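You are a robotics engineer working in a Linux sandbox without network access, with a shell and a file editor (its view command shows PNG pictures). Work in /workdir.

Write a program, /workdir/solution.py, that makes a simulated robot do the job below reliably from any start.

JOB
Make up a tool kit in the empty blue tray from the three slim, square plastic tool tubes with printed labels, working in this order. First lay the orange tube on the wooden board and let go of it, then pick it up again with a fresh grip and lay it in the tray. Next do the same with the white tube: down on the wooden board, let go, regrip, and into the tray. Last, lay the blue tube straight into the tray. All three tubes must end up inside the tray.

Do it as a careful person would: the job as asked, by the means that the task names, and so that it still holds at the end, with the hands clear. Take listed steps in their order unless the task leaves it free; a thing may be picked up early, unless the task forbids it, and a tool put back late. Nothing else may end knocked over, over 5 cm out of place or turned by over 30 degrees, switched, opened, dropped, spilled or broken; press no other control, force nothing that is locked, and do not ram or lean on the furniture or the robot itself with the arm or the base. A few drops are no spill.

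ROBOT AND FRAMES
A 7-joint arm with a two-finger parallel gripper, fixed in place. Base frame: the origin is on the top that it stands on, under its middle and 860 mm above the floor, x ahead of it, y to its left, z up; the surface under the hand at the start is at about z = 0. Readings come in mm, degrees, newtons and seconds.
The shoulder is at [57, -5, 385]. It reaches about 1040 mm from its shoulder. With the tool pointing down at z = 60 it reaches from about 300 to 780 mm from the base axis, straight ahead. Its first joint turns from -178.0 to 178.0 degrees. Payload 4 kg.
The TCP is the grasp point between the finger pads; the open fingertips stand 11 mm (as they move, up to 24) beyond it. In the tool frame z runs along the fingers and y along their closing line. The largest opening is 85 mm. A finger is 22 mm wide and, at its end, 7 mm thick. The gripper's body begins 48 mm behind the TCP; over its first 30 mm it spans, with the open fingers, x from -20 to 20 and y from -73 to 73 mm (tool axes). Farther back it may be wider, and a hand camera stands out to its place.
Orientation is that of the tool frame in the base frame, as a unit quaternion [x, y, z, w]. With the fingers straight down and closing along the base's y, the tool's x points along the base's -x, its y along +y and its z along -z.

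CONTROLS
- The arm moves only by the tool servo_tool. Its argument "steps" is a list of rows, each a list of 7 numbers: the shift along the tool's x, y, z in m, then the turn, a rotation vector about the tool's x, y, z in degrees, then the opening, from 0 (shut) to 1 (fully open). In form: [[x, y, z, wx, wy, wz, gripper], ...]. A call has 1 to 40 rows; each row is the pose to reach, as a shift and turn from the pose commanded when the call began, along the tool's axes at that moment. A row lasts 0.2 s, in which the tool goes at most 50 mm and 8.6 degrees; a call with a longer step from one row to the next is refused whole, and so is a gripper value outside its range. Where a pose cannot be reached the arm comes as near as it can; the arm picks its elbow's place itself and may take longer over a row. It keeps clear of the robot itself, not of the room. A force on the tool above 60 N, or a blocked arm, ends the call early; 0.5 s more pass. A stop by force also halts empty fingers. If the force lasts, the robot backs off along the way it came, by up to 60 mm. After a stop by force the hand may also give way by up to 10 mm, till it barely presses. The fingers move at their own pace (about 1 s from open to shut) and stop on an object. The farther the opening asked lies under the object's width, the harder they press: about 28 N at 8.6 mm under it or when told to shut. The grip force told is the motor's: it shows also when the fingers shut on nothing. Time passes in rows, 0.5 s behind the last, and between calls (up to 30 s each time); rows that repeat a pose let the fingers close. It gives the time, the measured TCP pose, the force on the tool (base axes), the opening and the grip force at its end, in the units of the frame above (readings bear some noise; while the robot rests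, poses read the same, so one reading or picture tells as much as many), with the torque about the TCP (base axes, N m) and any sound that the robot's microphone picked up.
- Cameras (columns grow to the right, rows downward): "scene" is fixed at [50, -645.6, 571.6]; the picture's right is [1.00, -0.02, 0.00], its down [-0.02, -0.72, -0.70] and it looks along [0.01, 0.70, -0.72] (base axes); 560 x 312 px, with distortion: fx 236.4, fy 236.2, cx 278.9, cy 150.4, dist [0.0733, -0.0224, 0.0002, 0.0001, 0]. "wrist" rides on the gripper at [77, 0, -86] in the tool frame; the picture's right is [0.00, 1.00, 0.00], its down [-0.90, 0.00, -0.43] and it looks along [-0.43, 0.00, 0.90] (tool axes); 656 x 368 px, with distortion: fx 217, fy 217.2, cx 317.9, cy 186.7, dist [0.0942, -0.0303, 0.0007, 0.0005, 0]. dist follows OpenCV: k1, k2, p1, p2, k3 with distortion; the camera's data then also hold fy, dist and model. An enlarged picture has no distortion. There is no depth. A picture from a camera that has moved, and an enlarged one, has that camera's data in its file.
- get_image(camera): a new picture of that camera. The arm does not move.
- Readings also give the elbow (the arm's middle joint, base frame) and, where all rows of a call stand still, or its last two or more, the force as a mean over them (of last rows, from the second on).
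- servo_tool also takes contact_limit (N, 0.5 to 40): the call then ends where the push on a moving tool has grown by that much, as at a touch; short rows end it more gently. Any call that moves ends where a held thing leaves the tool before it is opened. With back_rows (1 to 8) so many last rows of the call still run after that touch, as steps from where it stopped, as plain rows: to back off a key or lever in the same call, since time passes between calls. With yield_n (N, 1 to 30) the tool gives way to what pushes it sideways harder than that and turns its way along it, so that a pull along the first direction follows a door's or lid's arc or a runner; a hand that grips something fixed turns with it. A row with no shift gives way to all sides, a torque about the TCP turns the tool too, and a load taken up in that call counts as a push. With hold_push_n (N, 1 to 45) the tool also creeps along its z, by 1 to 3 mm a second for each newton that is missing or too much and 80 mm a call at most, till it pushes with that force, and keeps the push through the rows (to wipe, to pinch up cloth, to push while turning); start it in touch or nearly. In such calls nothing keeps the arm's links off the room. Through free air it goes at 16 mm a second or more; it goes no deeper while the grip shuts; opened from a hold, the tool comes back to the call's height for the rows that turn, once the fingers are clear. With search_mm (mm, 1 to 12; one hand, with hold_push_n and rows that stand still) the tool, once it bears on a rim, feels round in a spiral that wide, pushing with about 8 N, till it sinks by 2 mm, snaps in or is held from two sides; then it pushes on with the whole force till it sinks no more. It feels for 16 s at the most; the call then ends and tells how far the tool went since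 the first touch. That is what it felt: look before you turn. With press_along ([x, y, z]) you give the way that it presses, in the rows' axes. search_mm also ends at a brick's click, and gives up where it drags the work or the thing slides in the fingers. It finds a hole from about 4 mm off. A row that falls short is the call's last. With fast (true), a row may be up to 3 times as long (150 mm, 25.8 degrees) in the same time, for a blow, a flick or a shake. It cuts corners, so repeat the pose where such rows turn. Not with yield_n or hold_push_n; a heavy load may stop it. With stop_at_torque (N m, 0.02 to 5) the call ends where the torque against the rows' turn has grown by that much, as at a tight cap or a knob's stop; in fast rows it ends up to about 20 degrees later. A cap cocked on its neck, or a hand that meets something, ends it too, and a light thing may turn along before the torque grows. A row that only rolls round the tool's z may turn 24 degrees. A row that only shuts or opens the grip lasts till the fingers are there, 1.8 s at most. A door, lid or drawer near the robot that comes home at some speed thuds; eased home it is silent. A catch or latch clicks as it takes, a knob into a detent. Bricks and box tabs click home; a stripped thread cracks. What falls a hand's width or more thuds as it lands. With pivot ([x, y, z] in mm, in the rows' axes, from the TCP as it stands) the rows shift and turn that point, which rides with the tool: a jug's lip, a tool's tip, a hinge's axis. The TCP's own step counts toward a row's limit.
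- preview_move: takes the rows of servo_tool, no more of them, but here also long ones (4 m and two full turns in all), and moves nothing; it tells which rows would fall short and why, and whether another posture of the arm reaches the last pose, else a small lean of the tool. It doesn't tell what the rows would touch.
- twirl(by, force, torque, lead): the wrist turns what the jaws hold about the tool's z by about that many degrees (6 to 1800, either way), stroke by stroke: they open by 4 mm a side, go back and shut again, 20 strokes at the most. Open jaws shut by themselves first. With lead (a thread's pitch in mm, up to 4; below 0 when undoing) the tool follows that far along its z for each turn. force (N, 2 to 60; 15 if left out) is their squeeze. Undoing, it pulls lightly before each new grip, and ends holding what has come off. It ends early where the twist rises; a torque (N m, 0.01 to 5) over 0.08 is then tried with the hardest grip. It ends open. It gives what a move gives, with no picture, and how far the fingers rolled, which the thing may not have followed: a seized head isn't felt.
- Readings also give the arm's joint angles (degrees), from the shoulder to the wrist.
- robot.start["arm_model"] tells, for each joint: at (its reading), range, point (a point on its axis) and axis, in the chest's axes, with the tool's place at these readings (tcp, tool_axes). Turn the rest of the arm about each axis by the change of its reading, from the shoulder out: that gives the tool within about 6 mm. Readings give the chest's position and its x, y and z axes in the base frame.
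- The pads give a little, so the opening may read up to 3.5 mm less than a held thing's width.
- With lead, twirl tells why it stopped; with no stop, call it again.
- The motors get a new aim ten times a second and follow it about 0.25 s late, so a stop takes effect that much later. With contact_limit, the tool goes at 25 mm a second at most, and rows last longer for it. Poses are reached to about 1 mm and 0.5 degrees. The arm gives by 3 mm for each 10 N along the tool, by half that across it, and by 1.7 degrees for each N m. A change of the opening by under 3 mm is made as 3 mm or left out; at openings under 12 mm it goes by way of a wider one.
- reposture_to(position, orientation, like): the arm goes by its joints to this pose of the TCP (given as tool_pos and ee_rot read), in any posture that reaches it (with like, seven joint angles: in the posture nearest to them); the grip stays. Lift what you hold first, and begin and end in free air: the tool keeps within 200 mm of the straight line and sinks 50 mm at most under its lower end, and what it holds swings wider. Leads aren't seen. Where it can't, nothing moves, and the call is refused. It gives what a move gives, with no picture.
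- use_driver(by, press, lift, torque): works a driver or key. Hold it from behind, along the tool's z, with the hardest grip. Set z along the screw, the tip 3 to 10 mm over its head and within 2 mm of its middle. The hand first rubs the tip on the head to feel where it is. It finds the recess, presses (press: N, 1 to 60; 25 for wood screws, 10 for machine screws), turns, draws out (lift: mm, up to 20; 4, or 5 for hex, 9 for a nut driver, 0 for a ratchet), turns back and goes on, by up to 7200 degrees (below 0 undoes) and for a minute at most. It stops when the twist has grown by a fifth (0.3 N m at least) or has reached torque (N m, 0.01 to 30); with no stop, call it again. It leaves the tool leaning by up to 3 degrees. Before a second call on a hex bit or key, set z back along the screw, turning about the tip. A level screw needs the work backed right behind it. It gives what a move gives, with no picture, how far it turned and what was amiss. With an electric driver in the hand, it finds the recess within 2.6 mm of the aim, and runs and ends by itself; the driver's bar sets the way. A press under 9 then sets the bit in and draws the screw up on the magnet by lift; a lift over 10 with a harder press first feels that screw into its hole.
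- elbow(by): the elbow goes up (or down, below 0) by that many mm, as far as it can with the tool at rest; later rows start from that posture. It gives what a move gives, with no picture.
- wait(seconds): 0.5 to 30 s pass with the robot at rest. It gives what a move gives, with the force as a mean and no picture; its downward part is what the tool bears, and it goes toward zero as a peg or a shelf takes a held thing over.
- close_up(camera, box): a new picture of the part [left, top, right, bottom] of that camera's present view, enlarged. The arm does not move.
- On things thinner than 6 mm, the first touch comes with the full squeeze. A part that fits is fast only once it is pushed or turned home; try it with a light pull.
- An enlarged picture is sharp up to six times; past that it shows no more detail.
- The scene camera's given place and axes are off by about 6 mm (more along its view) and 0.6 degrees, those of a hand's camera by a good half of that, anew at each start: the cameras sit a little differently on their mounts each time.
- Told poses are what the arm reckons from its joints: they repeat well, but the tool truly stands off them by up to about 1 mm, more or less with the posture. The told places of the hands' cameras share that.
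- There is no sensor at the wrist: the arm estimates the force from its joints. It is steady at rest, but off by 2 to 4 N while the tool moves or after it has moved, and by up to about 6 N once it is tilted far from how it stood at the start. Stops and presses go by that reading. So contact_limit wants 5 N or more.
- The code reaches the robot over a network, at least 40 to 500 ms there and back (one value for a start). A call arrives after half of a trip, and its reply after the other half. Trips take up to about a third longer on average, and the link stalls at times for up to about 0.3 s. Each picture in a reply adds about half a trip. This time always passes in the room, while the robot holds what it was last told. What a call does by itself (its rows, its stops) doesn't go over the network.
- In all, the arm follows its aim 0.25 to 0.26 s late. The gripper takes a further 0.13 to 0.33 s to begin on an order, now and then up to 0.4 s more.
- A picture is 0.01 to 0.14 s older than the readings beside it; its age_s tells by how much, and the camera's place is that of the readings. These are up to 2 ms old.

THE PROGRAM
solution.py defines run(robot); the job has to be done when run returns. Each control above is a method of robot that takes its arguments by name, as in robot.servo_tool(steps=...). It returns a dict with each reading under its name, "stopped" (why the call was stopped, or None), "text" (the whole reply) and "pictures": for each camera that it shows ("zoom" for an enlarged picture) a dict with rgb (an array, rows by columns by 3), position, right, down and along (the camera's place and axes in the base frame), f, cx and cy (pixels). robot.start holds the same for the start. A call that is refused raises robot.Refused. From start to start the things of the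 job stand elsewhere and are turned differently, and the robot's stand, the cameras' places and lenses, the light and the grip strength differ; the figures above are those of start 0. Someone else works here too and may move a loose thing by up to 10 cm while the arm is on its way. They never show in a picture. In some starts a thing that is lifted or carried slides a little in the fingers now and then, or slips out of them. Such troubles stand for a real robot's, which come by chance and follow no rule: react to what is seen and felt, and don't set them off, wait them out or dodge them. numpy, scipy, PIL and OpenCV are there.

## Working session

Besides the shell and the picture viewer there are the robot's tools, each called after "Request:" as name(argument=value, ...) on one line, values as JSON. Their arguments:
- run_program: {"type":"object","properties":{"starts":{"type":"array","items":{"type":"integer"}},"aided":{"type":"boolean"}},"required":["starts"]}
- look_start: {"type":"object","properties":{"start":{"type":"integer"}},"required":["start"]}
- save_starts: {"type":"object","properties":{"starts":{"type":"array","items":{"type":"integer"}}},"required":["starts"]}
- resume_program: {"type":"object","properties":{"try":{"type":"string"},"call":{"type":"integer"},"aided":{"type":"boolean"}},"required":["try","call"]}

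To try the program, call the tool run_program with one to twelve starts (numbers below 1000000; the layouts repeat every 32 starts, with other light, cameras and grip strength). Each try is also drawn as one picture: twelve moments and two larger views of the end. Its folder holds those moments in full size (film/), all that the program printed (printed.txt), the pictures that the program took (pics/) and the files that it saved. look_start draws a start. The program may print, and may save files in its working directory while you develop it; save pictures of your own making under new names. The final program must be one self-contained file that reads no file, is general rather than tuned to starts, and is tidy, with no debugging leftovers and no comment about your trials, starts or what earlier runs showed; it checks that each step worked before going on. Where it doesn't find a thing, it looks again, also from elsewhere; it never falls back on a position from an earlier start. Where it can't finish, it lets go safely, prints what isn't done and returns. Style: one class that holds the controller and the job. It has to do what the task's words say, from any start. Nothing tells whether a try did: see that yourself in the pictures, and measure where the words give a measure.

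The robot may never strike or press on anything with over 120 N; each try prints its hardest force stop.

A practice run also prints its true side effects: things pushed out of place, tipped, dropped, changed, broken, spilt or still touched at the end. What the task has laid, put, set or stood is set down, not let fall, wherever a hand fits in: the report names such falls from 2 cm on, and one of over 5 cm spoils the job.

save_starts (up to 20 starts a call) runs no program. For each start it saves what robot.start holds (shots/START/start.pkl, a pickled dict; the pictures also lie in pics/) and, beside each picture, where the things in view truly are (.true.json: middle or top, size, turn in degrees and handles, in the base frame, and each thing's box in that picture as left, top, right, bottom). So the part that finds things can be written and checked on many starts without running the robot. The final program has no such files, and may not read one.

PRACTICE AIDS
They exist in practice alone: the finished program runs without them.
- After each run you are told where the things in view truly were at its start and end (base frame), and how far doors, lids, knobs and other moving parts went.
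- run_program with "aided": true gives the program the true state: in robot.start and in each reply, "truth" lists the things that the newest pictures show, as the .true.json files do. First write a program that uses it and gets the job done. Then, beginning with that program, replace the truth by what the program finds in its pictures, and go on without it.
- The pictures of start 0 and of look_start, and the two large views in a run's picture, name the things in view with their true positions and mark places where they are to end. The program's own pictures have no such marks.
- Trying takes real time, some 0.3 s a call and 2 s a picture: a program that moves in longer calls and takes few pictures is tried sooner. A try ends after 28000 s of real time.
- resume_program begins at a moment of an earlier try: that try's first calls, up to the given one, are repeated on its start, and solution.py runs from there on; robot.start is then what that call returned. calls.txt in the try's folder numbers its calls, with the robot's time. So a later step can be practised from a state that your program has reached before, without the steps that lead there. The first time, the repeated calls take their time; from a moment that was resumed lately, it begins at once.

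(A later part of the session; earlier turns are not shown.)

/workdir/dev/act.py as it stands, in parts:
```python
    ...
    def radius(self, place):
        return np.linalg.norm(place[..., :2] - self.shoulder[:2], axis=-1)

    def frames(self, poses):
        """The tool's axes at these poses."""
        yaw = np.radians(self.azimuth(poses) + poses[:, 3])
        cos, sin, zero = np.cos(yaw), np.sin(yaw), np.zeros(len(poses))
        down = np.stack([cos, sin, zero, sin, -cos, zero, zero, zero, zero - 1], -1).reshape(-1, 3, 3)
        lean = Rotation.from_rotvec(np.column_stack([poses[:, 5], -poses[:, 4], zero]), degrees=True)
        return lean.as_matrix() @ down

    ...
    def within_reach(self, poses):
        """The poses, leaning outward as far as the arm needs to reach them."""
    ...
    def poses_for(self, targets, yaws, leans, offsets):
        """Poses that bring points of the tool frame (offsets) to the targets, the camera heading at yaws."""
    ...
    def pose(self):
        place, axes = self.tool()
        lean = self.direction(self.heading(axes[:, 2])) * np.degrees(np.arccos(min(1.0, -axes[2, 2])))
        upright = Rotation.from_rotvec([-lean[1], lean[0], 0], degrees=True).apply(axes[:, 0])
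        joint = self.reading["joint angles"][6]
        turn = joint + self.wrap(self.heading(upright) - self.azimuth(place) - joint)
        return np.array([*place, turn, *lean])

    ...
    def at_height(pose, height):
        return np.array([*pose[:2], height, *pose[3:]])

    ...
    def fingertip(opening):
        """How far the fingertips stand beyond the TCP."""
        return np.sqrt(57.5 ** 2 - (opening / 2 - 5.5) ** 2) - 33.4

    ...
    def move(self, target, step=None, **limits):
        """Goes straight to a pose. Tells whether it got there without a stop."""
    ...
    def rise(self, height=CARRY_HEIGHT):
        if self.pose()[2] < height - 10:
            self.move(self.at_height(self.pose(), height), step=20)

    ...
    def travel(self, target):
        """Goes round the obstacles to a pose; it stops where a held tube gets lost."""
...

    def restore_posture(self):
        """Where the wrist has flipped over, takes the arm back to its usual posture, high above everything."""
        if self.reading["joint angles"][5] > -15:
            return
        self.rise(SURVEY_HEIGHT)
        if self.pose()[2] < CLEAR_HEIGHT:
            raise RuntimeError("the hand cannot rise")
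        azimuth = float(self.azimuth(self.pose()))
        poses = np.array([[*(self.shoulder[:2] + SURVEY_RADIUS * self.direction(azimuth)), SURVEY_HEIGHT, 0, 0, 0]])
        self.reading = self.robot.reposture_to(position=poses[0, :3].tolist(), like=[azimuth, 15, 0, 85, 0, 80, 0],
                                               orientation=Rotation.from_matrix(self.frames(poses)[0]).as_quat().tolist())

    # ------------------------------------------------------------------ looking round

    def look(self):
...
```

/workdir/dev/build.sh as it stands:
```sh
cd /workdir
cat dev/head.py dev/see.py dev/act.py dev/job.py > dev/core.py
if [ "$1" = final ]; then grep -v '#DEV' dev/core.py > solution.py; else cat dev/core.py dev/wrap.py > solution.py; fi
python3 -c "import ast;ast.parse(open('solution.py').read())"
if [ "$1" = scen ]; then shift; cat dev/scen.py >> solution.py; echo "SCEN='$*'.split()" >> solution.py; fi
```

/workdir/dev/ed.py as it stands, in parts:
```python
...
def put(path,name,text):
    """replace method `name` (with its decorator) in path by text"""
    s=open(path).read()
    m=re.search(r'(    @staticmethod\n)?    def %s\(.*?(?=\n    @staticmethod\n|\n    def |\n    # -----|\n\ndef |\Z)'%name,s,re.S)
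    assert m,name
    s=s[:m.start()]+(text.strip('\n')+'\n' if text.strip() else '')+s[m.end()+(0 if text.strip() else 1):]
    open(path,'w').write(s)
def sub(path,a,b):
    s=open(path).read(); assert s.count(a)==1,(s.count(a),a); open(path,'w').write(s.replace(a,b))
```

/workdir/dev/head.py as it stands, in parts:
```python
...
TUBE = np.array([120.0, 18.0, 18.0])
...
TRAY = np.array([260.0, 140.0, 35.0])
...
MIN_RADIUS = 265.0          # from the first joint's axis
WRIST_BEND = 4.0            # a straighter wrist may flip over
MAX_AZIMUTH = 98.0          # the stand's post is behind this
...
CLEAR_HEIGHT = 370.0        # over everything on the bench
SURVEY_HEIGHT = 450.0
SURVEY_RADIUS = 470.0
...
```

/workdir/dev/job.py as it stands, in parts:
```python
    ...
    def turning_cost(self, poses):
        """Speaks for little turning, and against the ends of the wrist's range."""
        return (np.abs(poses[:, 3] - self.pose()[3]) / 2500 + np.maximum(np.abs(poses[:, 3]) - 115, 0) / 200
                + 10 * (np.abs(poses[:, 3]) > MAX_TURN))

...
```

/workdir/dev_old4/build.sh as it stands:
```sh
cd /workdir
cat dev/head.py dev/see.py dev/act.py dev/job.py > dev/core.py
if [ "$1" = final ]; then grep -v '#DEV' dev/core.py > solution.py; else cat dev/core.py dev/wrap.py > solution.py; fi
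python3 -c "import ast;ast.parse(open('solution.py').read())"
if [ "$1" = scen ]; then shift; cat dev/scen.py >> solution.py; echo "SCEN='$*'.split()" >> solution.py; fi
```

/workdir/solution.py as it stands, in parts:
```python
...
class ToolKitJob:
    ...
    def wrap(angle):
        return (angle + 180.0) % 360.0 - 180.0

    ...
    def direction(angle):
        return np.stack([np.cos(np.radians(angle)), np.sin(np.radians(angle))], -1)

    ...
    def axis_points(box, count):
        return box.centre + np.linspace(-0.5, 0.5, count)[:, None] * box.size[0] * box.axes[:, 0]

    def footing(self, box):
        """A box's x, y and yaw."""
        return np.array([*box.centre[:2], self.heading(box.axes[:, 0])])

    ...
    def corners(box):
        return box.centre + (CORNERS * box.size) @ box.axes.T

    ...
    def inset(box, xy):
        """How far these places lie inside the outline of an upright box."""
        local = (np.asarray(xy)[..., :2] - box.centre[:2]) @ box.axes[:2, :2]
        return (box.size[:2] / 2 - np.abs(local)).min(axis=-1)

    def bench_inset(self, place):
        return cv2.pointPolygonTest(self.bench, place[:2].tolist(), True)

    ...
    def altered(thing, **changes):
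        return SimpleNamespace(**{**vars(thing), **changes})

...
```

```bash
cd /workdir && cat dev/job.py; cat dev/wrap.py; cat dev/scen.py
```

```text
    # ------------------------------------------------------------------ choosing grasps and places

    def turning_cost(self, poses):
        """Speaks for little turning, and against the ends of the wrist's range."""
        return (np.abs(poses[:, 3] - self.pose()[3]) / 2500 + np.maximum(np.abs(poses[:, 3]) - 115, 0) / 200
                + 10 * (np.abs(poses[:, 3]) > MAX_TURN))

    def choose_grasp(self, tube):
        """The pose and opening with the most room; it is square on the tube's middle where that is possible."""
        options = itertools.product((0, 180), (0, -12, 12, -24, 24, -34, 34), range(-24, 25, 6), (0, -12, 12))
        flips, shifts, rolls, tilts = np.array(list(options), float).T
        yaws = self.heading(tube.axes[:, 0]) + flips
        slope = np.clip(np.degrees(np.arcsin(tube.axes[2, 0])), -25, 25) * self.direction(self.footing(tube)[2])
        leans = slope + rolls[:, None] * self.direction(yaws + 90) + tilts[:, None] * self.direction(yaws)
        targets = tube.centre + shifts[:, None] * tube.axes[:, 0]
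        offsets = np.tile([0, 0, self.fingertip(TUBE[1]) - TUBE[2] / 2 + 3], (len(targets), 1))
        askew = np.linalg.norm(self.poses_for(targets, yaws, leans, offsets)[:, 4:] - slope, axis=1)
        offsets[:, 2] += 18 * np.sin(np.radians(askew))
        poses = self.poses_for(targets, yaws, leans, offsets)
        cost = np.abs(shifts) / 170 + askew / 45 + self.turning_cost(poses)
        for grasp in self.failed_grasps:
            cost += 0.25 * (np.linalg.norm(poses[:, :2] - grasp.pose[:2], axis=1) < 8)
        grasps = []
        for opening in (48, 38, 31, 26):
            room, above = (self.room(poses + [0, 0, rise, 0, 0, 0], opening, [tube]) for rise in (0, 50))
            merit = 1 - (1 - np.maximum(room, 0)) ** 2 + 3 * np.minimum(above - 0.2, 0) - (48 - opening) / 70 - cost
            i = merit.argmax()
            grasps.append(SimpleNamespace(tube=tube, pose=poses[i], opening=opening, merit=merit[i], room=room[i]))
        return max(grasps, key=lambda grasp: grasp.merit)

    def choose_press(self, tube):
        """The pose in which the shut fingertips stand on a tube's top with the most room."""
        options = itertools.product(range(0, 360, 90), (0, -25, 25), (0, -3, 3, -6, 6))
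        turns, along, aside = np.array(list(options), float).T
        tops = tube.centre + np.column_stack([along, aside, np.full(len(turns), TUBE[2] / 2)]) @ tube.axes.T
        poses = self.poses_for(tops, self.footing(tube)[2] + turns, np.zeros((len(turns), 2)),
                               np.tile([0, 0, self.fingertip(0)], (len(turns), 1)))
        room = self.room(poses, 0, [tube])
        best = np.argmax(np.minimum(room, 0.4) - np.abs(aside) / 40 - np.abs(along) / 200 - self.turning_cost(poses))
        return SimpleNamespace(pose=poses[best], opening=0, room=room[best])

    def choose_drag(self, grasp, press):
        """A short shift on the same surface that gives a tube's grasp room and pushes other tubes at the most."""
        tube = grasp.tube
        shifts = np.array([[*(distance * self.direction(angle)), 0, 0, 0, 0]
                           for distance in (12, 22, 35, 50, 65) for angle in range(0, 360, 15)])
        steps = [share * shifts for share in (0.25, 0.5, 0.75, 1.0)]
        way = np.hstack([self.axis_points(tube, 13) + step[:, None, :3] for step in steps])
        places = tube.centre[:2] + shifts[:, :2]
        merit = (np.minimum([self.bench_inset(place) for place in places], 35) / 10
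                 + (self.surface(places) == self.surface(tube.centre)) - np.linalg.norm(shifts, axis=1) / 250)
        for ignoring, blocked in (([tube], 0), (self.tubes.values(), -3)):
            passage = np.min([self.room(press.pose + step, 0, ignoring) for step in steps]
                             + [self.room_beside(item, way, TUBE[1] / 2) for item in self.obstacles(ignoring)], axis=0)
            gain = np.maximum(self.room(grasp.pose + shifts, 38, ignoring), 0)
            merit += np.where(passage > min(passage.max(), 0.25) - 0.1, gain, blocked)
        return shifts[merit.argmax()]

    def placings(self, slab, top, spots, opening, failed):
        """For each spot (along, across, angle) on the slab, the best pose to lay the held tube there."""
        ways = np.array(list(itertools.product((0, 180), (0, -7, 7))), float)
        flips, rolls = np.tile(ways, (len(spots), 1)).T
        each = np.repeat(spots, len(ways), axis=0)
        yaws = self.heading(slab.axes[:, 0]) + each[:, 2] + flips
        pitch = np.clip(np.degrees(np.arcsin(self.held.axes[2, 0])), -25, 25)
        leans = pitch * self.direction(yaws) + rolls[:, None] * self.direction(yaws + 90)
        places = slab.centre[:2] + each[:, :2] @ slab.axes[:2, :2].T
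        targets = np.column_stack([places, np.full(len(each), top + TUBE[2] / 2)])
        poses = self.poses_for(targets, yaws, leans, np.tile(self.held.centre, (len(each), 1)))
        lowest = (self.corners(self.held) @ self.frames(poses)[:, 2].T).min(axis=0) + poses[:, 2]
        poses[:, 2] += top - lowest
        merit = self.room(poses, opening) - np.abs(rolls) / 50 - (top - lowest) / 60 - self.turning_cost(poses)
        for place in failed:
            merit -= 0.5 * self.ramp(np.linalg.norm(poses[:, :2] - place[:2], axis=1), 60, 10)
        best = merit.reshape(len(spots), -1).argmax(axis=1) + np.arange(len(spots)) * len(ways)
        return poses[best], merit[best], places[best], yaws[best]

    def choose_board_place(self, failed):
        """A bare place near the board's middle, with room for the open fingers."""
        spots = np.array(list(itertools.product(range(-90, 91, 15), range(-60, 61, 15), range(0, 180, 15))), float)
        poses, merit, _, _ = self.placings(self.board, BOARD[2], spots, 50, failed)
        ends = np.abs(spots[:, :2]) + TUBE[0] / 2 * np.abs(self.direction(spots[:, 2]))
        merit -= np.hypot(spots[:, 0], spots[:, 1]) / 600 + ((BOARD[:2] / 2 - ends).min(axis=1) < 45)
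        merit -= np.linalg.norm(poses[:, :2] - self.pose()[:2], axis=1) / 3000
        self.merit = merit.max() #DEV
        return poses[merit.argmax()]

    def choose_tray_place(self, failed):
        """A place on the tray's floor that leaves the most room for this tube and for those still to come."""
        spots = np.array(list(itertools.product(range(-54, 55, 9), range(-42, 43, 6), (0, -15, 15, -30, 30, -45, 45))),
                         float)
        ends = np.abs(spots[:, :2]) + TUBE[0] / 2 * np.abs(self.direction(spots[:, 2]))
        spots = spots[(TRAY[:2] / 2 - ends).min(axis=1) > 12]
        poses, merit, places, yaws = self.placings(self.tray, TRAY_FLOOR, spots, RELEASE_OPENING, failed)
        merit -= np.abs(spots[:, 2]) / 400
        keep = np.argsort(-merit)[:600]
        poses, merit, places, yaws = poses[keep], merit[keep].astype(np.float32), places[keep], yaws[keep]
        to_come = 2 - sum(self.inset(self.tray, tube.centre) > 0 for tube in self.tubes.values())
        worth = merit
        if to_come > 0:
            points, radii = self.discs_at(poses, RELEASE_OPENING)
            low = points[:, :, 2].min(axis=0) < TRAY[2]
            after = np.array([self.room_beside((self.box(*place, TRAY_FLOOR, yaw, TUBE), 0, 10, 5),
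                                               points[:, low], radii[low]) for place, yaw in zip(places, yaws)])
            after = np.minimum(after, merit).astype(np.float32)
            if to_come == 1:
                worth = np.minimum(merit, after.max(axis=1))
            else:
                worth = np.minimum(merit, [np.minimum(np.minimum(row, after).max(axis=1), row).max() for row in after])
        near = np.linalg.norm(poses[:, :2] - self.pose()[:2], axis=1) < 15
        best = np.argmax(worth + 0.2 * merit + 0.1 * near)
        self.merit = (merit[best], worth[best], spots[keep][best]) #DEV
        return poses[best]

    # ------------------------------------------------------------------ the job

    def close_to(self, pose):
        """Whether the hand stands over this pose, so that a view from here serves for it."""
        change = np.abs(pose - self.pose())
        return np.hypot(*change[:2]) < 25 and change[3] < 20

    def hover_over(self, grasp):
        self.rise()
        self.opening = grasp.opening
        self.travel(self.at_height(grasp.pose, max(grasp.pose[2] + HOVER_HEIGHT, CARRY_HEIGHT)))

    def approach(self, colour):
        """Brings the open hand over a tube, as a fresh look shows it, and returns the grasp for it."""
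        tube = self.tubes.get(colour) or self.locate(colour)
        self.hover_over(self.choose_grasp(tube))
        for _ in range(6):
            before, tube = tube, self.locate(colour, self.look())
            grasp = self.choose_grasp(tube)
            settled = self.close_to(grasp.pose) or self.same_place(before, tube)
            self.hover_over(grasp)
            if settled:
                return grasp
        raise RuntimeError(f"the {colour} tube is not seen at the same place twice")

    def drag_clear(self, grasp):
        """Drags a tube that lies too close to something for a finger into the open, by pressing on its top."""
        press = self.choose_press(grasp.tube)
        shift = self.choose_drag(grasp, press)
        self.hover_over(press)
        if abs(self.lower(self.at_height(press.pose, press.pose[2] - 12), 5) - 12) < 6:
            self.move(self.pose() + shift, 4, hold_push_n=TOUCH_FORCE)
            grasp.tube.centre = grasp.tube.centre + shift[:3]
        self.rise()

    def take_hold(self, colour):
        """Notes how the tube sits between the fingers that have just shut on it."""
        place, axes = self.tool()
        tube = self.tubes.pop(colour)
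        along = tube.axes[:, 0] @ axes
        pitch = Rotation.from_euler("y", -np.arctan(along[2] / along[0])).as_matrix()
        self.held = SimpleNamespace(centre=(tube.centre - place) @ axes * [1, 0, 1], axes=pitch, size=TUBE,
                                    colour=colour, taken_at=self.pose())
        self.measure_held(self.look())

    def let_go(self, opening):
        self.set_opening(opening)
        if self.held is not None:
            self.put_held_tube_off()
        self.rise(max(self.pose()[2] + 60, CARRY_HEIGHT))

    def lift(self):
        """Lifts the held tube; one that lay far out on the bench is drawn inward as it rises."""
        self.move(self.at_height(self.pose(), self.pose()[2] + 12), step=8)
        if self.held is not None:
            start = self.pose()
            upright = self.at_height(start, max(start[2] + 40, CARRY_HEIGHT))
            inward = upright.copy()
            inward[:2] += (self.direction(self.heading(self.board.centre - start[:3]))
                           * np.clip(-self.inset(self.board, start) - 60, 0, 50))
            free = self.room(self.line(start, inward, 10), self.reading["opening"]).min() > 0.9
            self.move(inward if free else upright, step=20)

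    def pick(self, colour):
        """Takes a tube and lifts it. Tells whether it is in the hand."""
        grasp = self.approach(colour)
        if grasp.room < 0.15:
            self.drag_clear(grasp)
            return False
        short = self.lower(grasp.pose, 10)
        if short > (11 if self.failed_grasps else 7):
            self.failed_grasps.append(grasp)
            self.rise()
            return False
        if short > 2:
            self.move(self.at_height(self.pose(), self.pose()[2] + 2))
        self.set_opening(GRIP_OPENING)
        if self.gripping() and self.reading["opening"] < TUBE[1] + TRAY_WALL / 2:
            self.take_hold(colour)
        if self.held is None or abs(self.held.centre[0]) > TUBE[0] / 2 - 15:
            self.failed_grasps.append(grasp)
            self.let_go(grasp.opening)
            return False
        self.failed_grasps = []
        self.lift()
        return self.held is not None

    def set_down(self, pose):
        """Lowers the held tube by feel. Tells whether it has come to rest at the height of this pose."""
        self.move(self.at_height(pose, pose[2] + 14), 8, contact_limit=TOUCH_FORCE)
        if self.held is not None:
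            self.lower(self.at_height(pose, pose[2] - 12), 2.5)
        return self.held is not None and abs(self.pose()[2] - pose[2]) < 8

    def lay(self, goal):
        """Carries the held tube to the board or the tray, sets it down and lets go. Tells whether it got there."""
        choose = self.choose_board_place if goal == "board" else self.choose_tray_place
        failed = []
        pose = choose(failed)
        for _ in range(8):
            self.travel(self.at_height(pose, CARRY_HEIGHT))
            if self.held is not None:
                view = self.look()
                self.measure_held(view)
                self.check_slab(goal, self.past_held_tube(view))
            if self.held is None:
                return False
            pose = choose(failed)
            if not self.close_to(pose) or self.pose()[2] > CARRY_HEIGHT + 20:
                continue
            self.travel(self.at_height(pose, CARRY_HEIGHT))
            if self.held is not None and self.set_down(pose):
                self.let_go(48 if goal == "board" else RELEASE_OPENING)
                return True
            failed.append(pose)
            self.rise()
            if self.held is not None:
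                view = self.close_view(pose)
                self.check_slab(goal, view)
                self.check_neighbours(view, pose[:3], None)
            if self.held is None:
                return False
            pose = choose(failed)
        raise RuntimeError(f"no free place is found on the {goal}")

    def rests_on(self, tube, goal):
        slab = self.board if goal == "board" else self.tray
        return self.lies_flat(tube) and self.inset(slab, self.corners(tube)).min() > -8

    def transfer(self, colour, goal):
        """One step of the job, tried again where the tube is missed, gets lost or ends up elsewhere."""
        for _ in range(10):
            self.restore_posture()
            if self.pick(colour) and self.lay(goal):
                view = self.look()
                self.check_slab(goal, view)
                if self.rests_on(self.locate(colour, view), goal):
                    return
            else:
                tube = self.locate(colour)
                if goal == "tray" and self.rests_on(tube, goal) and self.choose_grasp(tube).room < 0.25:
                    return
        raise RuntimeError(f"the {colour} tube could not be laid on the {goal}")

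    def tubes_outside(self):
        """Looks into the tray from above and returns the colours of the tubes that do not lie in it."""
        view = self.close_view(self.tray.centre)
        self.check_slab("tray", view)
        return [colour for colour, goal in STEPS
                if goal == "tray" and not self.rests_on(self.locate(colour, view), goal)]

    def back_off(self):
        """Lays a held tube back where it was taken from and lifts the hand clear."""
        if self.held is not None:
            pose = self.held.taken_at
            try:
                self.travel(self.at_height(pose, max(pose[2] + 40, CARRY_HEIGHT)))
            except RuntimeError:
                pose = self.pose()
            if self.held is not None:
                self.lower(self.at_height(pose, 15), 5)
                self.let_go(RELEASE_OPENING)
        self.rise(VIEW_HEIGHT)

    def work(self):
        """Goes on with the job from where it stands, till a last look shows all three tubes in the tray."""
        self.failed_grasps = []
        self.restore_posture()
        if self.tray is None:
            self.survey()
        for _ in range(3):
            while self.steps:
                self.transfer(*self.steps[0])
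                self.steps.pop(0)
            self.steps = [(colour, "tray") for colour in self.tubes_outside()]
            if not self.steps:
                return
        raise RuntimeError("the tubes do not stay in the tray")

    def run(self):
        self.balance_colours(self.make_view(self.robot.start["pictures"]["wrist"]))
        for _ in range(3):
            try:
                self.work()
            except (RuntimeError, self.robot.Refused) as trouble:
                print(f"Backing off, because {trouble}.")
                self.back_off()
            else:
                print("The orange, the white and the blue tube lie in the tray.")
                return
        undone = [f"laying the {colour} tube on the {goal}" for colour, goal in self.steps] or ["the last check"]
        print(f"Stopped. Not done: {', '.join(undone)}.")


def run(robot):
    ToolKitJob(robot).run()


import pickle as _pk, traceback as _tb, time as _time
np.set_printoptions(suppress=True,linewidth=200)
_run = run
def _scenario(self): pass
def run(robot):
    LOG=[]; T={'t':robot.start.get('truth')}; F=open('log.txt','w'); NOTE=[]
    def out(s,note=False):
        F.write(s+'\n'); F.flush()
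        if note: NOTE.append(s[:70])
    ToolKitJob.note=staticmethod(out)
    def fmt(v):
        if isinstance(v,SimpleNamespace):
            if hasattr(v,'axes'): return '<%s y%.0f p%.0f%s>'%(np.round(v.centre,1),ToolKitJob.heading(v.axes[:,0]),np.degrees(np.arcsin(v.axes[2,0])),' s%.2f'%v.score if hasattr(v,'score') else '')
            if hasattr(v,'pose'): return '%s w%d room%.2f'%(np.round(v.pose),v.opening,v.room)
            return 'view'
        if isinstance(v,np.ndarray): return str(np.round(v))
        if isinstance(v,(list,tuple)): return '['+','.join(fmt(x) for x in v)+']'
        if isinstance(v,float): return '%.2f'%v
        return '' if callable(v) else str(v)
    def near(b,names):
        c=[t for t in T['t'] or [] if t['name'] in names and ('centre' in t or 'tray' in t['name'])]
        if not c or b is None: return ''
        t=min(c,key=lambda t:np.linalg.norm(np.array(t.get('centre',t.get('top')))[:2]-b.centre[:2])); p=np.array(t.get('centre',t.get('top')))
        return ' ERR %s %.1f tilt %s'%(np.round(b.centre-p,1),(ToolKitJob.heading(b.axes[:,0])-t['yaw']-(90 if 'tray' in t['name'] else 0)+90)%180-90,t.get('tilt'))
    def inhand(self):
        ts=[t for t in self.reading.get('truth') or [] if t['name']=='tool tube']
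        if not ts: return ''
        p,a=self.tool(); t=min(ts,key=lambda t:np.linalg.norm(t['centre']-p))
        return ' inhand %s tilt %s'%(np.round((t['centre']-p)@a,1),t.get('tilt'))
    def strip(v):
        if isinstance(v,SimpleNamespace): return SimpleNamespace(**{k:strip(x) for k,x in vars(v).items() if k!='view'})
        if isinstance(v,dict): return {k:strip(x) for k,x in v.items()}
        if isinstance(v,list): return [strip(x) for x in v]
        return v.copy() if isinstance(v,np.ndarray) else v
    def hook(name,before=False):
        f=getattr(ToolKitJob,name,None)
        if f is None: return
        def g(self,*a,**k):
            if before: out('%6.1f >> %s %s'%(self.reading['time'],name,fmt([v for v in a if isinstance(v,str)])),name not in('transfer','tubes_outside'))
            held=self.held
            r=f(self,*a,**k); x=''; note=False
            if name=='look':
                T['t']=self.shot.get('truth')
                LOG.append(dict(pic=self.shot['pictures']['wrist'],truth=T['t'],reading={k:v for k,v in self.reading.items() if k not in('pictures','truth')},world=strip({k:v for k,v in vars(self).items() if k not in('robot','reading','shot','dbg','locate')}),by=[s.name for s in _tb.extract_stack()[:-1] if s.name!='g'][-2:]))
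                return r
            if name=='move':
                if r and held is None and not k: return r
                x=' now %s F%s open %.1f g%.0f %s'%(np.round(self.pose(),1),self.reading['ft_force'],self.reading['opening'],self.reading['grip_force'],(self.reading['stopped'] or '')[8:45])+(inhand(self) if held is not None else '')
                if not r and not k and self.held is held: x+=' j%s TEXT %s'%(np.round(self.reading['joint angles']),self.reading['text'].replace('\n',' | ')[:600]); note=True
                if self.held is not held: x+=' SLIP'; NOTE.append('SLIP %.0f'%self.reading['time'])
            if name=='set_opening': x=' open %.1f z %.1f F%s %s'%(self.reading['opening'],self.reading['tool_pos'][2],self.reading['ft_force'],self.reading['stopped'] or '')
            if name in('find_tube','triangulate','locate'):
                if name=='find_tube' and 'survey' in [s.name for s in _tb.extract_stack()]: return r
                x=near(r,['tool tube'])+' #%d'%(len(LOG)-1)
                if r is None: x+=' cands '+fmt(sorted([t.score for t in self.dbg])[-2:])
            if name=='survey': x=' '.join(c+fmt(t) for c,t in self.tubes.items())+' cam %s'%np.round(self.camera_shift,1)
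            if name=='measure_held': x=fmt(self.held)+(near(self.held_box(),['tool tube']) if self.held is not None else '')+' #%d'%(len(LOG)-1)
            if name in('refit_slab','find_slab'): x=near(r,['blue parts tray'] if r is not None and r.size[0]<300 else ['wooden board'])
            if name.endswith('_place'): x=' merit '+fmt(self.merit if not isinstance(self.merit,tuple) else [float(self.merit[0]),float(self.merit[1]),self.merit[2]])
            if name=='restore_posture': x=' j%s'%np.round(self.reading['joint angles'])
            if name in('set_down',) and not r: note=True
            out('%6.1f %s %s -> %s%s'%(self.reading['time'],name,fmt([v for v in a if isinstance(v,(str,np.ndarray,float,int))]),fmt(r),x),note)
            if name=='survey': _scenario(self)
            return r
        setattr(ToolKitJob,name,g)
    for n in('look','move','set_opening','find_tube','triangulate','locate','survey','find_slab','refit_slab','find_bottles','find_upstand','find_parts','choose_grasp','choose_press','choose_drag','choose_board_place','choose_tray_place','pick','lay','set_down','rests_on','restore_posture','measure_held'): hook(n)
    for n in('transfer','search_tube','search_slab','tubes_outside','drag_clear','back_off'): hook(n,True)
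    try: _run(robot)
    except Exception as e: out(_tb.format_exc()); NOTE.append('EXC '+repr(e))
    finally: _pk.dump(LOG,open('log.pkl','wb')); print(' | '.join(NOTE[:6]+['..%d'%len(NOTE)]+NOTE[6:][-1:]))


def _put(self,colour,xy,yaw,top):
    """lays the held tube level at xy with its underside at most 2 mm over top, and forgets it"""
    best=None
    for flip in(0,180):
        pitch=np.degrees(np.arcsin(self.held.axes[2,0]))
        p=self.poses_for(np.array([[*xy,top+9+1.5]]),np.array([yaw+flip]),pitch*self.direction(np.array([yaw+flip])),self.held.centre[None])
        c=self.turning_cost(p)[0]
        if best is None or c<best[0]: best=(c,p[0])
    p=best[1]; self.travel(self.at_height(p,max(CARRY_HEIGHT,p[2]+30)))
    if self.held is not None: self.lower(p,8)
    self.let_go(26); self.rise(150)
    b=self.tubes[colour]; b.centre=b.centre+[15,-12,0]
def _scenario(self):
    rng=np.random.default_rng(int(self.reading['time']*1000)); B=self.board; T=self.tray
    yb=self.footing(B)[2]; yt=self.footing(T)[2]
    def side(box,k,other):  # outward normal of the box's side (axis k) that faces other
        n=box.axes[:2,k]; return n*np.sign((other-box.centre[:2])@n)
    far=self.tubes['white'].centre[:2]
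    nb=side(B,1,far); ab=B.axes[:2,0]; nt=side(T,1,B.centre[:2])
    S={}
    S['edge']=lambda:(B.centre[:2]+nb*(135+22)+ab*rng.uniform(0,80),yb+90+rng.uniform(-30,30),30)
    S['rim_out']=lambda:(T.centre[:2]+nt*(70+22),yt+90+rng.uniform(-25,25),35)
    S['rim_in']=lambda:(T.centre[:2]+nt*(70-25),yt+90+rng.uniform(-35,35),35)
    def part(k):
        P=sorted(self.parts,key=lambda p:self.radius(p.centre))[k]; d=side(B,0,2*B.centre[:2]-P.centre[:2])
        a=self.heading(d)+rng.uniform(-50,50); return (P.centre[:2]+self.direction(a)*58,a,62 if k==0 else 54)
    S['flange']=lambda:part(0)
    S['cover']=lambda:part(-1)
    S['tube']=lambda:(self.tubes['blue'].centre[:2]+side(self.tubes['blue'],1,B.centre[:2])*25,self.footing(self.tubes['blue'])[2]+90+rng.uniform(-30,30),18)
    S['beside']=lambda:(B.centre[:2]+nb*(135+9+4)+ab*rng.uniform(-40,80),yb,30)
    S['wall']=lambda:(T.centre[:2]+nt*(70-4-9-4),yt,35)
    S['outwall']=lambda:(T.centre[:2]+nt*(70+9+4),yt,35)
    S['pair']=lambda:(self.tubes['blue'].centre[:2]+side(self.tubes['blue'],1,B.centre[:2])*21,self.footing(self.tubes['blue'])[2],18)
    c='orange'; res=[]
    for name in SCEN+[None]:
        failed=[]
        for k in range(5):
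            if self.pick(c): break
            self.locate(c)
        else: print('RESULT',res,'FAILED'); raise KeyError('scenario')
        res.append(k)
        if name is None: break
        res.append(name); self.note('=========== '+name); _put(self,c,*S[name]()); self.locate(c)
    print('RESULT',*res); raise KeyError('scenario over')
```

```bash
cd /workdir && cp -r dev dev_old4 2>/dev/null; awk 'length>120 {print FILENAME": "FNR": "length}' dev/head.py dev/see.py dev/act.py dev/job.py; cat dev/ed.py; cat dev/scen2.py; ls runs | tail -5
python3 - <<'E'
import ast,re
src=open('/workdir/dev/core.py').read()
src='\n'.join(l for l in src.split('\n') if '#DEV' not in l)
t=ast.parse(src)
names=[n.name for n in ast.walk(t) if isinstance(n,ast.FunctionDef)]
for n in names:
    if len(re.findall(r'\b'+n+r'\b',src))<2: print('unused fn',n)
for n in t.body:
    if isinstance(n,ast.Assign):
        for x in ast.walk(n.targets[0]):
            if isinstance(x,ast.Name) and len(re.findall(r'\b'+x.id+r'\b',src))<2: print('unused const',x.id)
for f in ast.walk(t):
    if isinstance(f,ast.FunctionDef):
        st={x.id for x in ast.walk(f) if isinstance(x,ast.Name) and isinstance(x.ctx,ast.Store)}|{a.arg for a in f.args.args}
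        ld={x.id for x in ast.walk(f) if isinstance(x,ast.Name) and isinstance(x.ctx,ast.Load)}
        u=st-ld-{'_'}
        if u: print(f.name,u)
E
```

```text
dev/act.py: 248: 122
import re
def put(path,name,text):
    """replace method `name` (with its decorator) in path by text"""
    s=open(path).read()
    m=re.search(r'(    @staticmethod\n)?    def %s\(.*?(?=\n    @staticmethod\n|\n    def |\n    # -----|\n\ndef |\Z)'%name,s,re.S)
    assert m,name
    s=s[:m.start()]+(text.strip('\n')+'\n' if text.strip() else '')+s[m.end()+(0 if text.strip() else 1):]
    open(path,'w').write(s)
def sub(path,a,b):
    s=open(path).read(); assert s.count(a)==1,(s.count(a),a); open(path,'w').write(s.replace(a,b))


def _scenario(self):
    def true_tube(near):
        ts=[t for t in self.shot['truth'] if t['name']=='tool tube']
        t=min(ts,key=lambda t:np.linalg.norm((t['centre']-near)[:2])); c=t['centre']
        return self.box(c[0],c[1],c[2]-9,t['yaw'],TUBE),t['tilt']
    def locate(colour,view=None):
        if view is None: view=self.close_view(self.tubes[colour].centre)
        self.tubes[colour],self.tilt=true_tube(self.tubes[colour].centre); return self.tubes[colour]
    self.locate=locate; res=[]
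    def drop(c,pose,roll):
        self.travel(self.at_height(pose,150))
        if self.held is not None:
            self.lower(pose,8)
        self.let_go(26); self.move(self.at_height(np.array([*self.pose()[:4],0,0]),150))
        for k in range(4 if roll else 0):
            t=locate(c)
            if self.tilt: break
            n=t.axes[:,1]*(1 if k%2 else -1); press=self.choose_press(self.altered(t,centre=t.centre+9*n)); self.hover_over(press)
            self.lower(self.at_height(press.pose,press.pose[2]-8),5); self.move(self.pose()+np.append(18*n,[0,0,0]),4,hold_push_n=6); self.rise()
        v=self.close_view(self.tubes[c].centre); locate(c,v); self.close_view(self.tubes[c].centre,v); res.append(self.tilt)
    def take(c):
        for k in range(4):
            self.restore_posture()
            if self.pick(c): return
            locate(c)
        raise KeyError('scenario')
    for c in('orange','white','blue'):
        take(c); home=self.held.taken_at
        drop(c,self.choose_board_place([]),True)
        take(c); drop(c,self.choose_tray_place([]),False)
        take(c); drop(c,home,False)
    print('RESULT',*res); raise KeyError('scenario over')
019_start116
019_start118
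019_start120
019_start121
019_start122
unused fn __init__
```

```bash
cd /workdir && python3 - <<'E'
import sys; sys.path.insert(0,'dev')
from ed import *
put('dev/act.py','restore_posture','''
    def restore_posture(self):
        """Where the wrist has flipped over, takes the arm back to its usual posture, high above everything."""
        if self.reading["joint angles"][5] > -15:
            return
        self.rise(SURVEY_HEIGHT)
        if self.pose()[2] < CLEAR_HEIGHT:
            raise RuntimeError("the hand cannot rise")
        azimuth = float(self.azimuth(self.pose()))
        poses = np.array([[*(self.shoulder[:2] + SURVEY_RADIUS * self.direction(azimuth)), SURVEY_HEIGHT, 0, 0, 0]])
        orientation = Rotation.from_matrix(self.frames(poses)[0]).as_quat()
        self.reading = self.robot.reposture_to(position=poses[0, :3].tolist(), orientation=orientation.tolist(),
                                               like=[azimuth, *USUAL_JOINTS])
''')
sub('dev/head.py','WRIST_BEND = 4.0 ','USUAL_JOINTS = (15, 0, 85, 0, 80, 0)        # after the first one, with the elbow up and the hand down\nWRIST_BEND = 4.0 ')
put('dev/job.py','choose_press','''
    def choose_press(self, tube):
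        """The pose in which the shut fingertips stand on a tube's top with the most room."""
        options = itertools.product(range(0, 360, 90), (0, -25, 25), (0, -3, 3, -6, 6))
        turns, along, aside = np.array(list(options), float).T
        tops = tube.centre + np.column_stack([along, aside, np.full(len(turns), TUBE[2] / 2)]) @ tube.axes.T
        poses = self.poses_for(tops, self.footing(tube)[2] + turns, np.zeros((len(turns), 2)),
                               np.tile([0, 0, self.fingertip(0)], (len(turns), 1)))
        room = np.minimum(self.room(poses, 0, [tube]), 0.4)
        best = np.argmax(room - np.abs(aside) / 40 - np.abs(along) / 200 - self.turning_cost(poses))
        return SimpleNamespace(pose=poses[best], opening=0)
''')
sub('dev/wrap.py',"v.opening,v.room)","v.opening,getattr(v,'room',0))")
open('dev/scen3.py','w').write('''

def _scenario(self):
    j=lambda:np.round(self.reading['joint angles']).tolist()
    print('joints',j())
    az=float(self.azimuth(self.pose())); o=self.direction(az)
    for lean in (55,70):
        self.move(np.array([*(self.shoulder[:2]+520*o),480,0,*(lean*o)]))
        print('leaned',j())
        self.move(np.array([*(self.shoulder[:2]+470*o),450,20,0,0]))
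        print('back',j(),np.round(self.pose()))
        if j()[5]<-15: break
    else:
        p=self.pose(); a=j()
        self.reading=self.robot.reposture_to(position=p[:3].tolist(),orientation=self.reading['ee_rot'],like=[a[0],a[1],a[2],a[3],a[4]+170,-a[5],self.wrap(a[6]+180)])
        print('forced',j(),np.round(self.pose()))
    self.restore_posture(); print('restored',j(),np.round(self.pose()))
    # push the tray by some 8 cm without telling the job
    T=self.tray; best=None
    for k,s in itertools.product((0,1),(-1,1)):
        n=s*T.axes[:2,k]; start=T.centre[:2]+n*(TRAY[k]/2-25)
        shift=n*95
        pts=self.corners(T)[:,:2]+shift*0.8
        sc=min(self.bench_inset(p) for p in pts)
        sc=min(sc,-max(self.inset(self.board,pts))-5,*[np.linalg.norm(pts-b.centre[:2],axis=1).min()-50 for b in self.bottles],*[-self.inset(self.altered(T,centre=T.centre+[*shift,0]),self.axis_points(t,5)).max()-10 for t in self.tubes.values()], 780-self.radius(start+shift), self.radius(start+shift)-300)
        if best is None or sc>best[0]: best=(sc,start,shift)
    print('push',np.round(best[0]),np.round(best[2]))
    self.opening=0
    p=self.within_reach([[*best[1],150,0,0,0]])[0]; self.travel(p); self.move(self.at_height(p,38),15); self.move(self.at_height(p,38)+[*best[2],0,0,0,0],10); self.move(self.pose()-[*best[2]*0.1,0,0,0,0],10); self.rise(200)
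''')
E
sh dev/build.sh && cat dev/scen3.py >> solution.py && python3 -c "import ast;ast.parse(open('solution.py').read())"
```

```text
(no output)
```

Request:
run_program(starts=[123,124,125], aided=true)

```text
start 123: the program ran to its end; ended at 276 s after 145 calls; force stops 0; side effects: bench tray was pushed out of place; picture: runs/020_start123/film.png
truly, at the start (base frame, mm): tool tube middle [405.0, 279.0, 9.0], turned -107.0 degrees; wooden board top [350.0, -59.0, 30.0], turned 0.0 degrees; blue parts tray top [583.0, 322.0, 4.0], turned 172.0 degrees; tool tube middle [374.0, -308.0, 9.0], turned -148.0 degrees; tool tube middle [571.0, -298.0, 9.0], turned -107.0 degrees; anodised end cover middle [460.0, -59.0, 41.0], turned 12.0 degrees; wooden board middle [350.0, -59.0, 15.0], turned 3.0 degrees; parts tray middle [583.0, 322.0, 18.0], turned 172.0 degrees; steel flange middle [250.0, -29.0, 46.0], turned 0.0 degrees
truly, at the end (base frame, mm): tool tube middle [603.0, 275.0, 13.0], turned -98.0 degrees; wooden board top [350.0, -59.0, 30.0], turned 0.0 degrees; blue parts tray top [571.0, 234.0, 4.0], turned 172.0 degrees; tool tube middle [548.0, 194.0, 13.0], turned -113.0 degrees; tool tube middle [556.0, 286.0, 13.0], turned -114.0 degrees; parts tray middle [571.0, 234.0, 18.0], turned 172.0 degrees; anodised end cover middle [460.0, -59.0, 41.0], turned 12.0 degrees; water bottle middle [270.0, 400.0, 144.0], turned 50.0 degrees; wooden board middle [350.0, -59.0, 15.0], turned 3.0 degrees; water bottle middle [275.0, 495.0, 144.0], turned 150.0 degrees; steel flange middle [250.0, -29.0, 46.0], turned 0.0 degrees; water bottle middle [180.0, 380.0, 144.0], turned 0.0 degrees
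truly, parts that move: workbench end cabinet top drawer slides from 0 (shut) to 410 (open) mm: 0 at the start, 0 to 0 on the way, 0 at the end; workbench end cabinet second drawer slides from 0 (shut) to 410 (open) mm: 0 at the start, 0 to 0 on the way, 0 at the end; workbench end cabinet third drawer slides from 0 (shut) to 410 (open) mm: 0 at the start, 0 to 0 on the way, 0 at the end
joints [33.0, 22.0, -59.0, 83.0, 23.0, 74.0, -19.0]
leaned [-7.0, 1.0, -79.0, 118.0, -5.0, 7.0, 6.0]
back [42.0, 32.0, -59.0, 70.0, 27.0, 92.0, -2.0] [190. 452. 450.  20.   0.   0.]
leaned [-40.0, -6.0, -104.0, 132.0, 25.0, -27.0, -25.0]
back [42.0, 33.0, -61.0, 70.0, 28.0, 93.0, -3.0] [191. 452. 450.  20.   0.  -0.]
forced [50.0, 26.0, -40.0, 70.0, 17.0, 89.0, 6.0] [190. 452. 450.  20.   0.  -0.]
restored [50.0, 26.0, -40.0, 70.0, 17.0, 89.0, 6.0] [190. 452. 450.  20.   0.  -0.]
push 18.0 [-13. -94.]
The orange, the white and the blue tube lie in the tray.
 121.0 >> search_slab [tray] |  229.7 >> search_tube [blue] | ..2

start 124: the program ran to its end; ended at 255 s after 134 calls; force stops 0; side effects: bench tray was pushed out of place; picture: runs/020_start124/film.png
truly, at the start (base frame, mm): tool tube middle [403.0, 264.0, 9.0], turned 41.0 degrees; wooden board top [348.0, 50.0, 30.0], turned 0.0 degrees; blue parts tray top [616.0, 405.0, 4.0], turned 118.0 degrees; tool tube middle [384.0, -266.0, 9.0], turned -55.0 degrees; tool tube middle [503.0, -163.0, 9.0], turned -137.0 degrees; anodised end cover middle [458.0, 50.0, 41.0], turned 12.0 degrees; wooden board middle [348.0, 50.0, 15.0], turned 3.0 degrees
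truly, at the end (base frame, mm): tool tube middle [629.0, 288.0, 13.0], turned 28.0 degrees; wooden board top [348.0, 50.0, 30.0], turned 0.0 degrees; blue parts tray top [656.0, 330.0, 4.0], turned 117.0 degrees; tool tube middle [608.0, 333.0, 13.0], turned 43.0 degrees; tool tube middle [695.0, 356.0, 13.0], turned -152.0 degrees; parts tray middle [656.0, 330.0, 18.0], turned 117.0 degrees; lid middle [320.0, 400.0, 284.0], turned 50.0 degrees; water bottle middle [320.0, 400.0, 144.0], turned 50.0 degrees; lid middle [325.0, 495.0, 284.0], turned 150.0 degrees; water bottle middle [325.0, 495.0, 144.0], turned 150.0 degrees; anodised end cover middle [458.0, 50.0, 41.0], turned 12.0 degrees; lid middle [230.0, 380.0, 284.0], turned 0.0 degrees; water bottle middle [230.0, 380.0, 144.0], turned 0.0 degrees; lid middle [230.0, 475.0, 284.0], turned 100.0 degrees; wooden board middle [348.0, 50.0, 15.0], turned 3.0 degrees; water bottle middle [230.0, 475.0, 144.0], turned 100.0 degrees
truly, parts that move: spray bottle trigger turns from 0 (shut) to 20 (open) degrees: -0 at the start, -0 to -0 on the way, -0 at the end
joints [60.0, 18.0, -47.0, 83.0, 16.0, 72.0, -14.0]
leaned [43.0, -0.0, -50.0, 119.0, -11.0, 7.0, 12.0]
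back [66.0, 29.0, -50.0, 70.0, 21.0, 90.0, 3.0] [ 25. 468. 450.  20.  -0.   0.]
leaned [-25.0, -4.0, -111.0, 132.0, 20.0, -26.0, -19.0]
back [62.0, 33.0, -60.0, 70.0, 28.0, 93.0, -2.0] [ 24. 468. 450.  20.  -0.  -0.]
forced [71.0, 27.0, -40.0, 70.0, 16.0, 89.0, 7.0] [ 24. 468. 450.  20.  -0.  -0.]
restored [71.0, 27.0, -40.0, 70.0, 16.0, 89.0, 7.0] [ 24. 468. 450.  20.  -0.  -0.]
push -39.0 [ 44. -84.]
The orange, the white and the blue tube lie in the tray.
 120.0 >> search_slab [tray] | ..1

start 125: the program ran to its end; ended at 261 s after 131 calls; force stops 0; side effects: none; picture: runs/020_start125/film.png
truly, at the start (base frame, mm): tool tube middle [472.0, 361.0, 9.0], turned -158.0 degrees; wooden board top [427.0, 50.0, 30.0], turned 0.0 degrees; blue parts tray top [657.0, 370.0, 4.0], turned 0.0 degrees; tool tube middle [351.0, -150.0, 9.0], turned 21.0 degrees; tool tube middle [577.0, -174.0, 9.0], turned -30.0 degrees; lid middle [320.0, 400.0, 284.0], turned 50.0 degrees; water bottle middle [320.0, 400.0, 144.0], turned 50.0 degrees; water bottle middle [325.0, 495.0, 144.0], turned 150.0 degrees; lid middle [230.0, 380.0, 284.0], turned 0.0 degrees; water bottle middle [230.0, 380.0, 144.0], turned 0.0 degrees; water bottle middle [230.0, 475.0, 144.0], turned 100.0 degrees; parts tray middle [657.0, 370.0, 18.0], turned 0.0 degrees; steel flange middle [327.0, 80.0, 46.0], turned 0.0 degrees; wooden board middle [427.0, 50.0, 15.0], turned 3.0 degrees; lid middle [-30.0, 450.0, 284.0], turned -160.0 degrees; water bottle middle [-30.0, 450.0, 144.0], turned -160.0 degrees
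truly, at the end (base frame, mm): tool tube middle [682.0, 322.0, 13.0], turned 90.0 degrees; wooden board top [427.0, 50.0, 30.0], turned 0.0 degrees; blue parts tray top [657.0, 370.0, 4.0], turned 0.0 degrees; tool tube middle [638.0, 417.0, 13.0], turned 105.0 degrees; tool tube middle [633.0, 323.0, 13.0], turned 105.0 degrees; parts tray middle [657.0, 370.0, 18.0], turned 0.0 degrees; water bottle middle [320.0, 400.0, 144.0], turned 50.0 degrees; anodised end cover middle [537.0, 50.0, 41.0], turned 12.0 degrees; water bottle middle [325.0, 495.0, 144.0], turned 150.0 degrees; wooden board middle [427.0, 50.0, 15.0], turned 3.0 degrees; water bottle middle [230.0, 380.0, 144.0], turned 0.0 degrees
truly, parts that move: spray bottle trigger turns from 0 (shut) to 20 (open) degrees: -0 at the start, -0 to -0 on the way, -0 at the end
joints [-18.0, 12.0, 13.0, 86.0, -4.0, 70.0, 3.0]
leaned [-17.0, -2.0, 11.0, 120.0, 5.0, 8.0, -4.0]
back [-20.0, 22.0, 12.0, 72.0, -5.0, 87.0, 24.0] [ 476. -219.  450.   20.    0.    0.]
leaned [-13.0, 0.0, 16.0, 134.0, 4.0, -24.0, -3.0]
back [-26.0, 22.0, 2.0, 71.0, -0.0, 87.0, 20.0] [ 476. -220.  450.   20.    0.   -0.]
Backing off, because it found no way there; nothing moved.
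The orange, the white and the blue tube lie in the tray.
  48.6 >> back_off [] |   72.5 >> search_tube [orange] | ..2
```

```bash
cd /workdir && python3 - <<'E'
import sys; sys.path.insert(0,'dev')
from ed import *
put('dev/act.py','restore_posture','''
    def restore_posture(self):
        """Where the wrist has flipped over, takes the arm back to its usual posture, high above everything."""
        if self.reading["joint angles"][5] > -15:
            return
        self.rise(SURVEY_HEIGHT)
        if self.pose()[2] < CLEAR_HEIGHT:
            return
        azimuth = float(self.azimuth(self.pose()))
        poses = np.array([[*(self.shoulder[:2] + SURVEY_RADIUS * self.direction(azimuth)), SURVEY_HEIGHT, 0, 0, 0]])
        orientation = Rotation.from_matrix(self.frames(poses)[0]).as_quat()
        try:
            self.reading = self.robot.reposture_to(position=poses[0, :3].tolist(), orientation=orientation.tolist(),
                                                   like=[azimuth, *USUAL_JOINTS])
        except self.robot.Refused as refusal:
            print(f"Going on with the wrist flipped, because {refusal}")
''')
open('dev/scen3.py','w').write('''

def _scenario(self):
    j=lambda:np.round(self.reading['joint angles']).tolist()
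    az=float(self.azimuth(self.pose())); o=self.direction(az); s=self.direction(az+90)
    at=self.shoulder[:2]+520*o
    for side in (1,-1):
        for a,b in ((45,14*side),(62,16*side),(78,12*side),(80,0),(66,-2*side),(45,0)):
            self.move(np.array([*at,480,0,*(a*o+b*s)]),20); self.note(str(j()))
        self.move(np.array([*(self.shoulder[:2]+470*o),400,20,0,0]))
        print('back',j(),np.round(self.pose()))
        if j()[5]<-15: break
    self.restore_posture(); print('restored',j(),np.round(self.pose()))
    raise KeyError('scenario over')
''')
E
sh dev/build.sh && cat dev/scen3.py >> solution.py && python3 -c "import ast;ast.parse(open('solution.py').read())"
```

```text
(no output)
```

Request:
run_program(starts=[126,125], aided=true)

```text
start 126: the program ran to its end; ended at 82 s after 42 calls; force stops 0; side effects: none; picture: runs/021_start126/film.png
truly, at the start (base frame, mm): tool tube middle [452.0, 203.0, 9.0], turned 113.0 degrees; wooden board top [400.0, -20.0, 30.0], turned 0.0 degrees; blue parts tray top [615.0, 306.0, 4.0], turned -9.0 degrees; tool tube middle [414.0, -320.0, 9.0], turned -162.0 degrees; tool tube middle [620.0, -288.0, 9.0], turned 121.0 degrees; anodised end cover middle [510.0, -20.0, 41.0], turned 12.0 degrees; lid middle [320.0, 400.0, 284.0], turned 50.0 degrees; parts tray middle [615.0, 306.0, 18.0], turned -9.0 degrees; wooden board middle [400.0, -20.0, 15.0], turned 3.0 degrees; water bottle middle [320.0, 400.0, 144.0], turned 50.0 degrees; steel flange middle [300.0, 10.0, 46.0], turned 0.0 degrees; lid middle [230.0, 380.0, 284.0], turned 0.0 degrees; lid middle [325.0, 495.0, 284.0], turned 150.0 degrees; water bottle middle [230.0, 380.0, 144.0], turned 0.0 degrees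; water bottle middle [325.0, 495.0, 144.0], turned 150.0 degrees; lid middle [230.0, 475.0, 284.0], turned 100.0 degrees
truly, at the end (base frame, mm): wooden board top [400.0, -20.0, 30.0], turned 0.0 degrees; blue parts tray top [615.0, 306.0, 4.0], turned -9.0 degrees; lid middle [230.0, 475.0, 284.0], turned 100.0 degrees; lid middle [230.0, 380.0, 284.0], turned 0.0 degrees; lid middle [-30.0, 450.0, 284.0], turned -160.0 degrees; lid middle [325.0, 495.0, 284.0], turned 150.0 degrees; lid middle [320.0, 400.0, 284.0], turned 50.0 degrees; water bottle middle [230.0, 475.0, 144.0], turned 100.0 degrees; water bottle middle [230.0, 380.0, 144.0], turned 0.0 degrees; water bottle middle [-30.0, 450.0, 144.0], turned -160.0 degrees; water bottle middle [325.0, 495.0, 144.0], turned 150.0 degrees; water bottle middle [320.0, 400.0, 144.0], turned 50.0 degrees; spray bottle trigger middle [-102.0, 252.0, 225.0], turned to -0.0 degrees (shut 0.0, open 20.0); aluminium block middle [70.0, 350.0, 20.0], turned 95.0 degrees; spray bottle middle [-70.0, 270.0, 135.0], turned 30.0 degrees
truly, parts that move: spray bottle trigger turns from 0 (shut) to 20 (open) degrees: -0 at the start, -0 to -0 on the way, -0 at the end
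back [50.0, 33.0, -57.0, 78.0, 27.0, 84.0, -3.0] [122. 466. 400.  20.   0.  -0.]
back [43.0, 48.0, -88.0, 78.0, 49.0, 96.0, -20.0] [123. 466. 400.  20.  -0.   0.]
restored [43.0, 48.0, -88.0, 78.0, 49.0, 96.0, -20.0] [123. 466. 400.  20.  -0.   0.]
EXC KeyError('scenario over') | ..1

start 125: the program ran to its end; ended at 73 s after 33 calls; force stops 0; side effects: none; picture: runs/021_start125/film.png
truly, at the start (base frame, mm): tool tube middle [472.0, 361.0, 9.0], turned -158.0 degrees; wooden board top [427.0, 50.0, 30.0], turned 0.0 degrees; blue parts tray top [657.0, 370.0, 4.0], turned 0.0 degrees; tool tube middle [351.0, -150.0, 9.0], turned 21.0 degrees; tool tube middle [577.0, -174.0, 9.0], turned -30.0 degrees; lid middle [320.0, 400.0, 284.0], turned 50.0 degrees; water bottle middle [320.0, 400.0, 144.0], turned 50.0 degrees; water bottle middle [325.0, 495.0, 144.0], turned 150.0 degrees; lid middle [230.0, 380.0, 284.0], turned 0.0 degrees; water bottle middle [230.0, 380.0, 144.0], turned 0.0 degrees; water bottle middle [230.0, 475.0, 144.0], turned 100.0 degrees; parts tray middle [657.0, 370.0, 18.0], turned 0.0 degrees; steel flange middle [327.0, 80.0, 46.0], turned 0.0 degrees; wooden board middle [427.0, 50.0, 15.0], turned 3.0 degrees; lid middle [-30.0, 450.0, 284.0], turned -160.0 degrees; water bottle middle [-30.0, 450.0, 144.0], turned -160.0 degrees
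truly, at the end (base frame, mm): tool tube middle [472.0, 361.0, 9.0], turned -158.0 degrees; wooden board top [427.0, 50.0, 30.0], turned 0.0 degrees; blue parts tray top [657.0, 370.0, 4.0], turned 0.0 degrees; tool tube middle [351.0, -150.0, 9.0], turned 21.0 degrees; tool tube middle [577.0, -174.0, 9.0], turned -30.0 degrees
truly, parts that move: spray bottle trigger turns from 0 (shut) to 20 (open) degrees: -0 at the start, -0 to -0 on the way, -0 at the end
back [15.0, 41.0, 83.0, 80.0, -40.0, 93.0, 56.0] [ 476. -219.  400.   20.   -0.    0.]
back [15.0, 41.0, 83.0, 81.0, -41.0, 93.0, 56.0] [ 476. -219.  400.   20.    0.    0.]
restored [15.0, 41.0, 83.0, 81.0, -41.0, 93.0, 56.0] [ 476. -219.  400.   20.    0.    0.]
EXC KeyError('scenario over') | ..1
```

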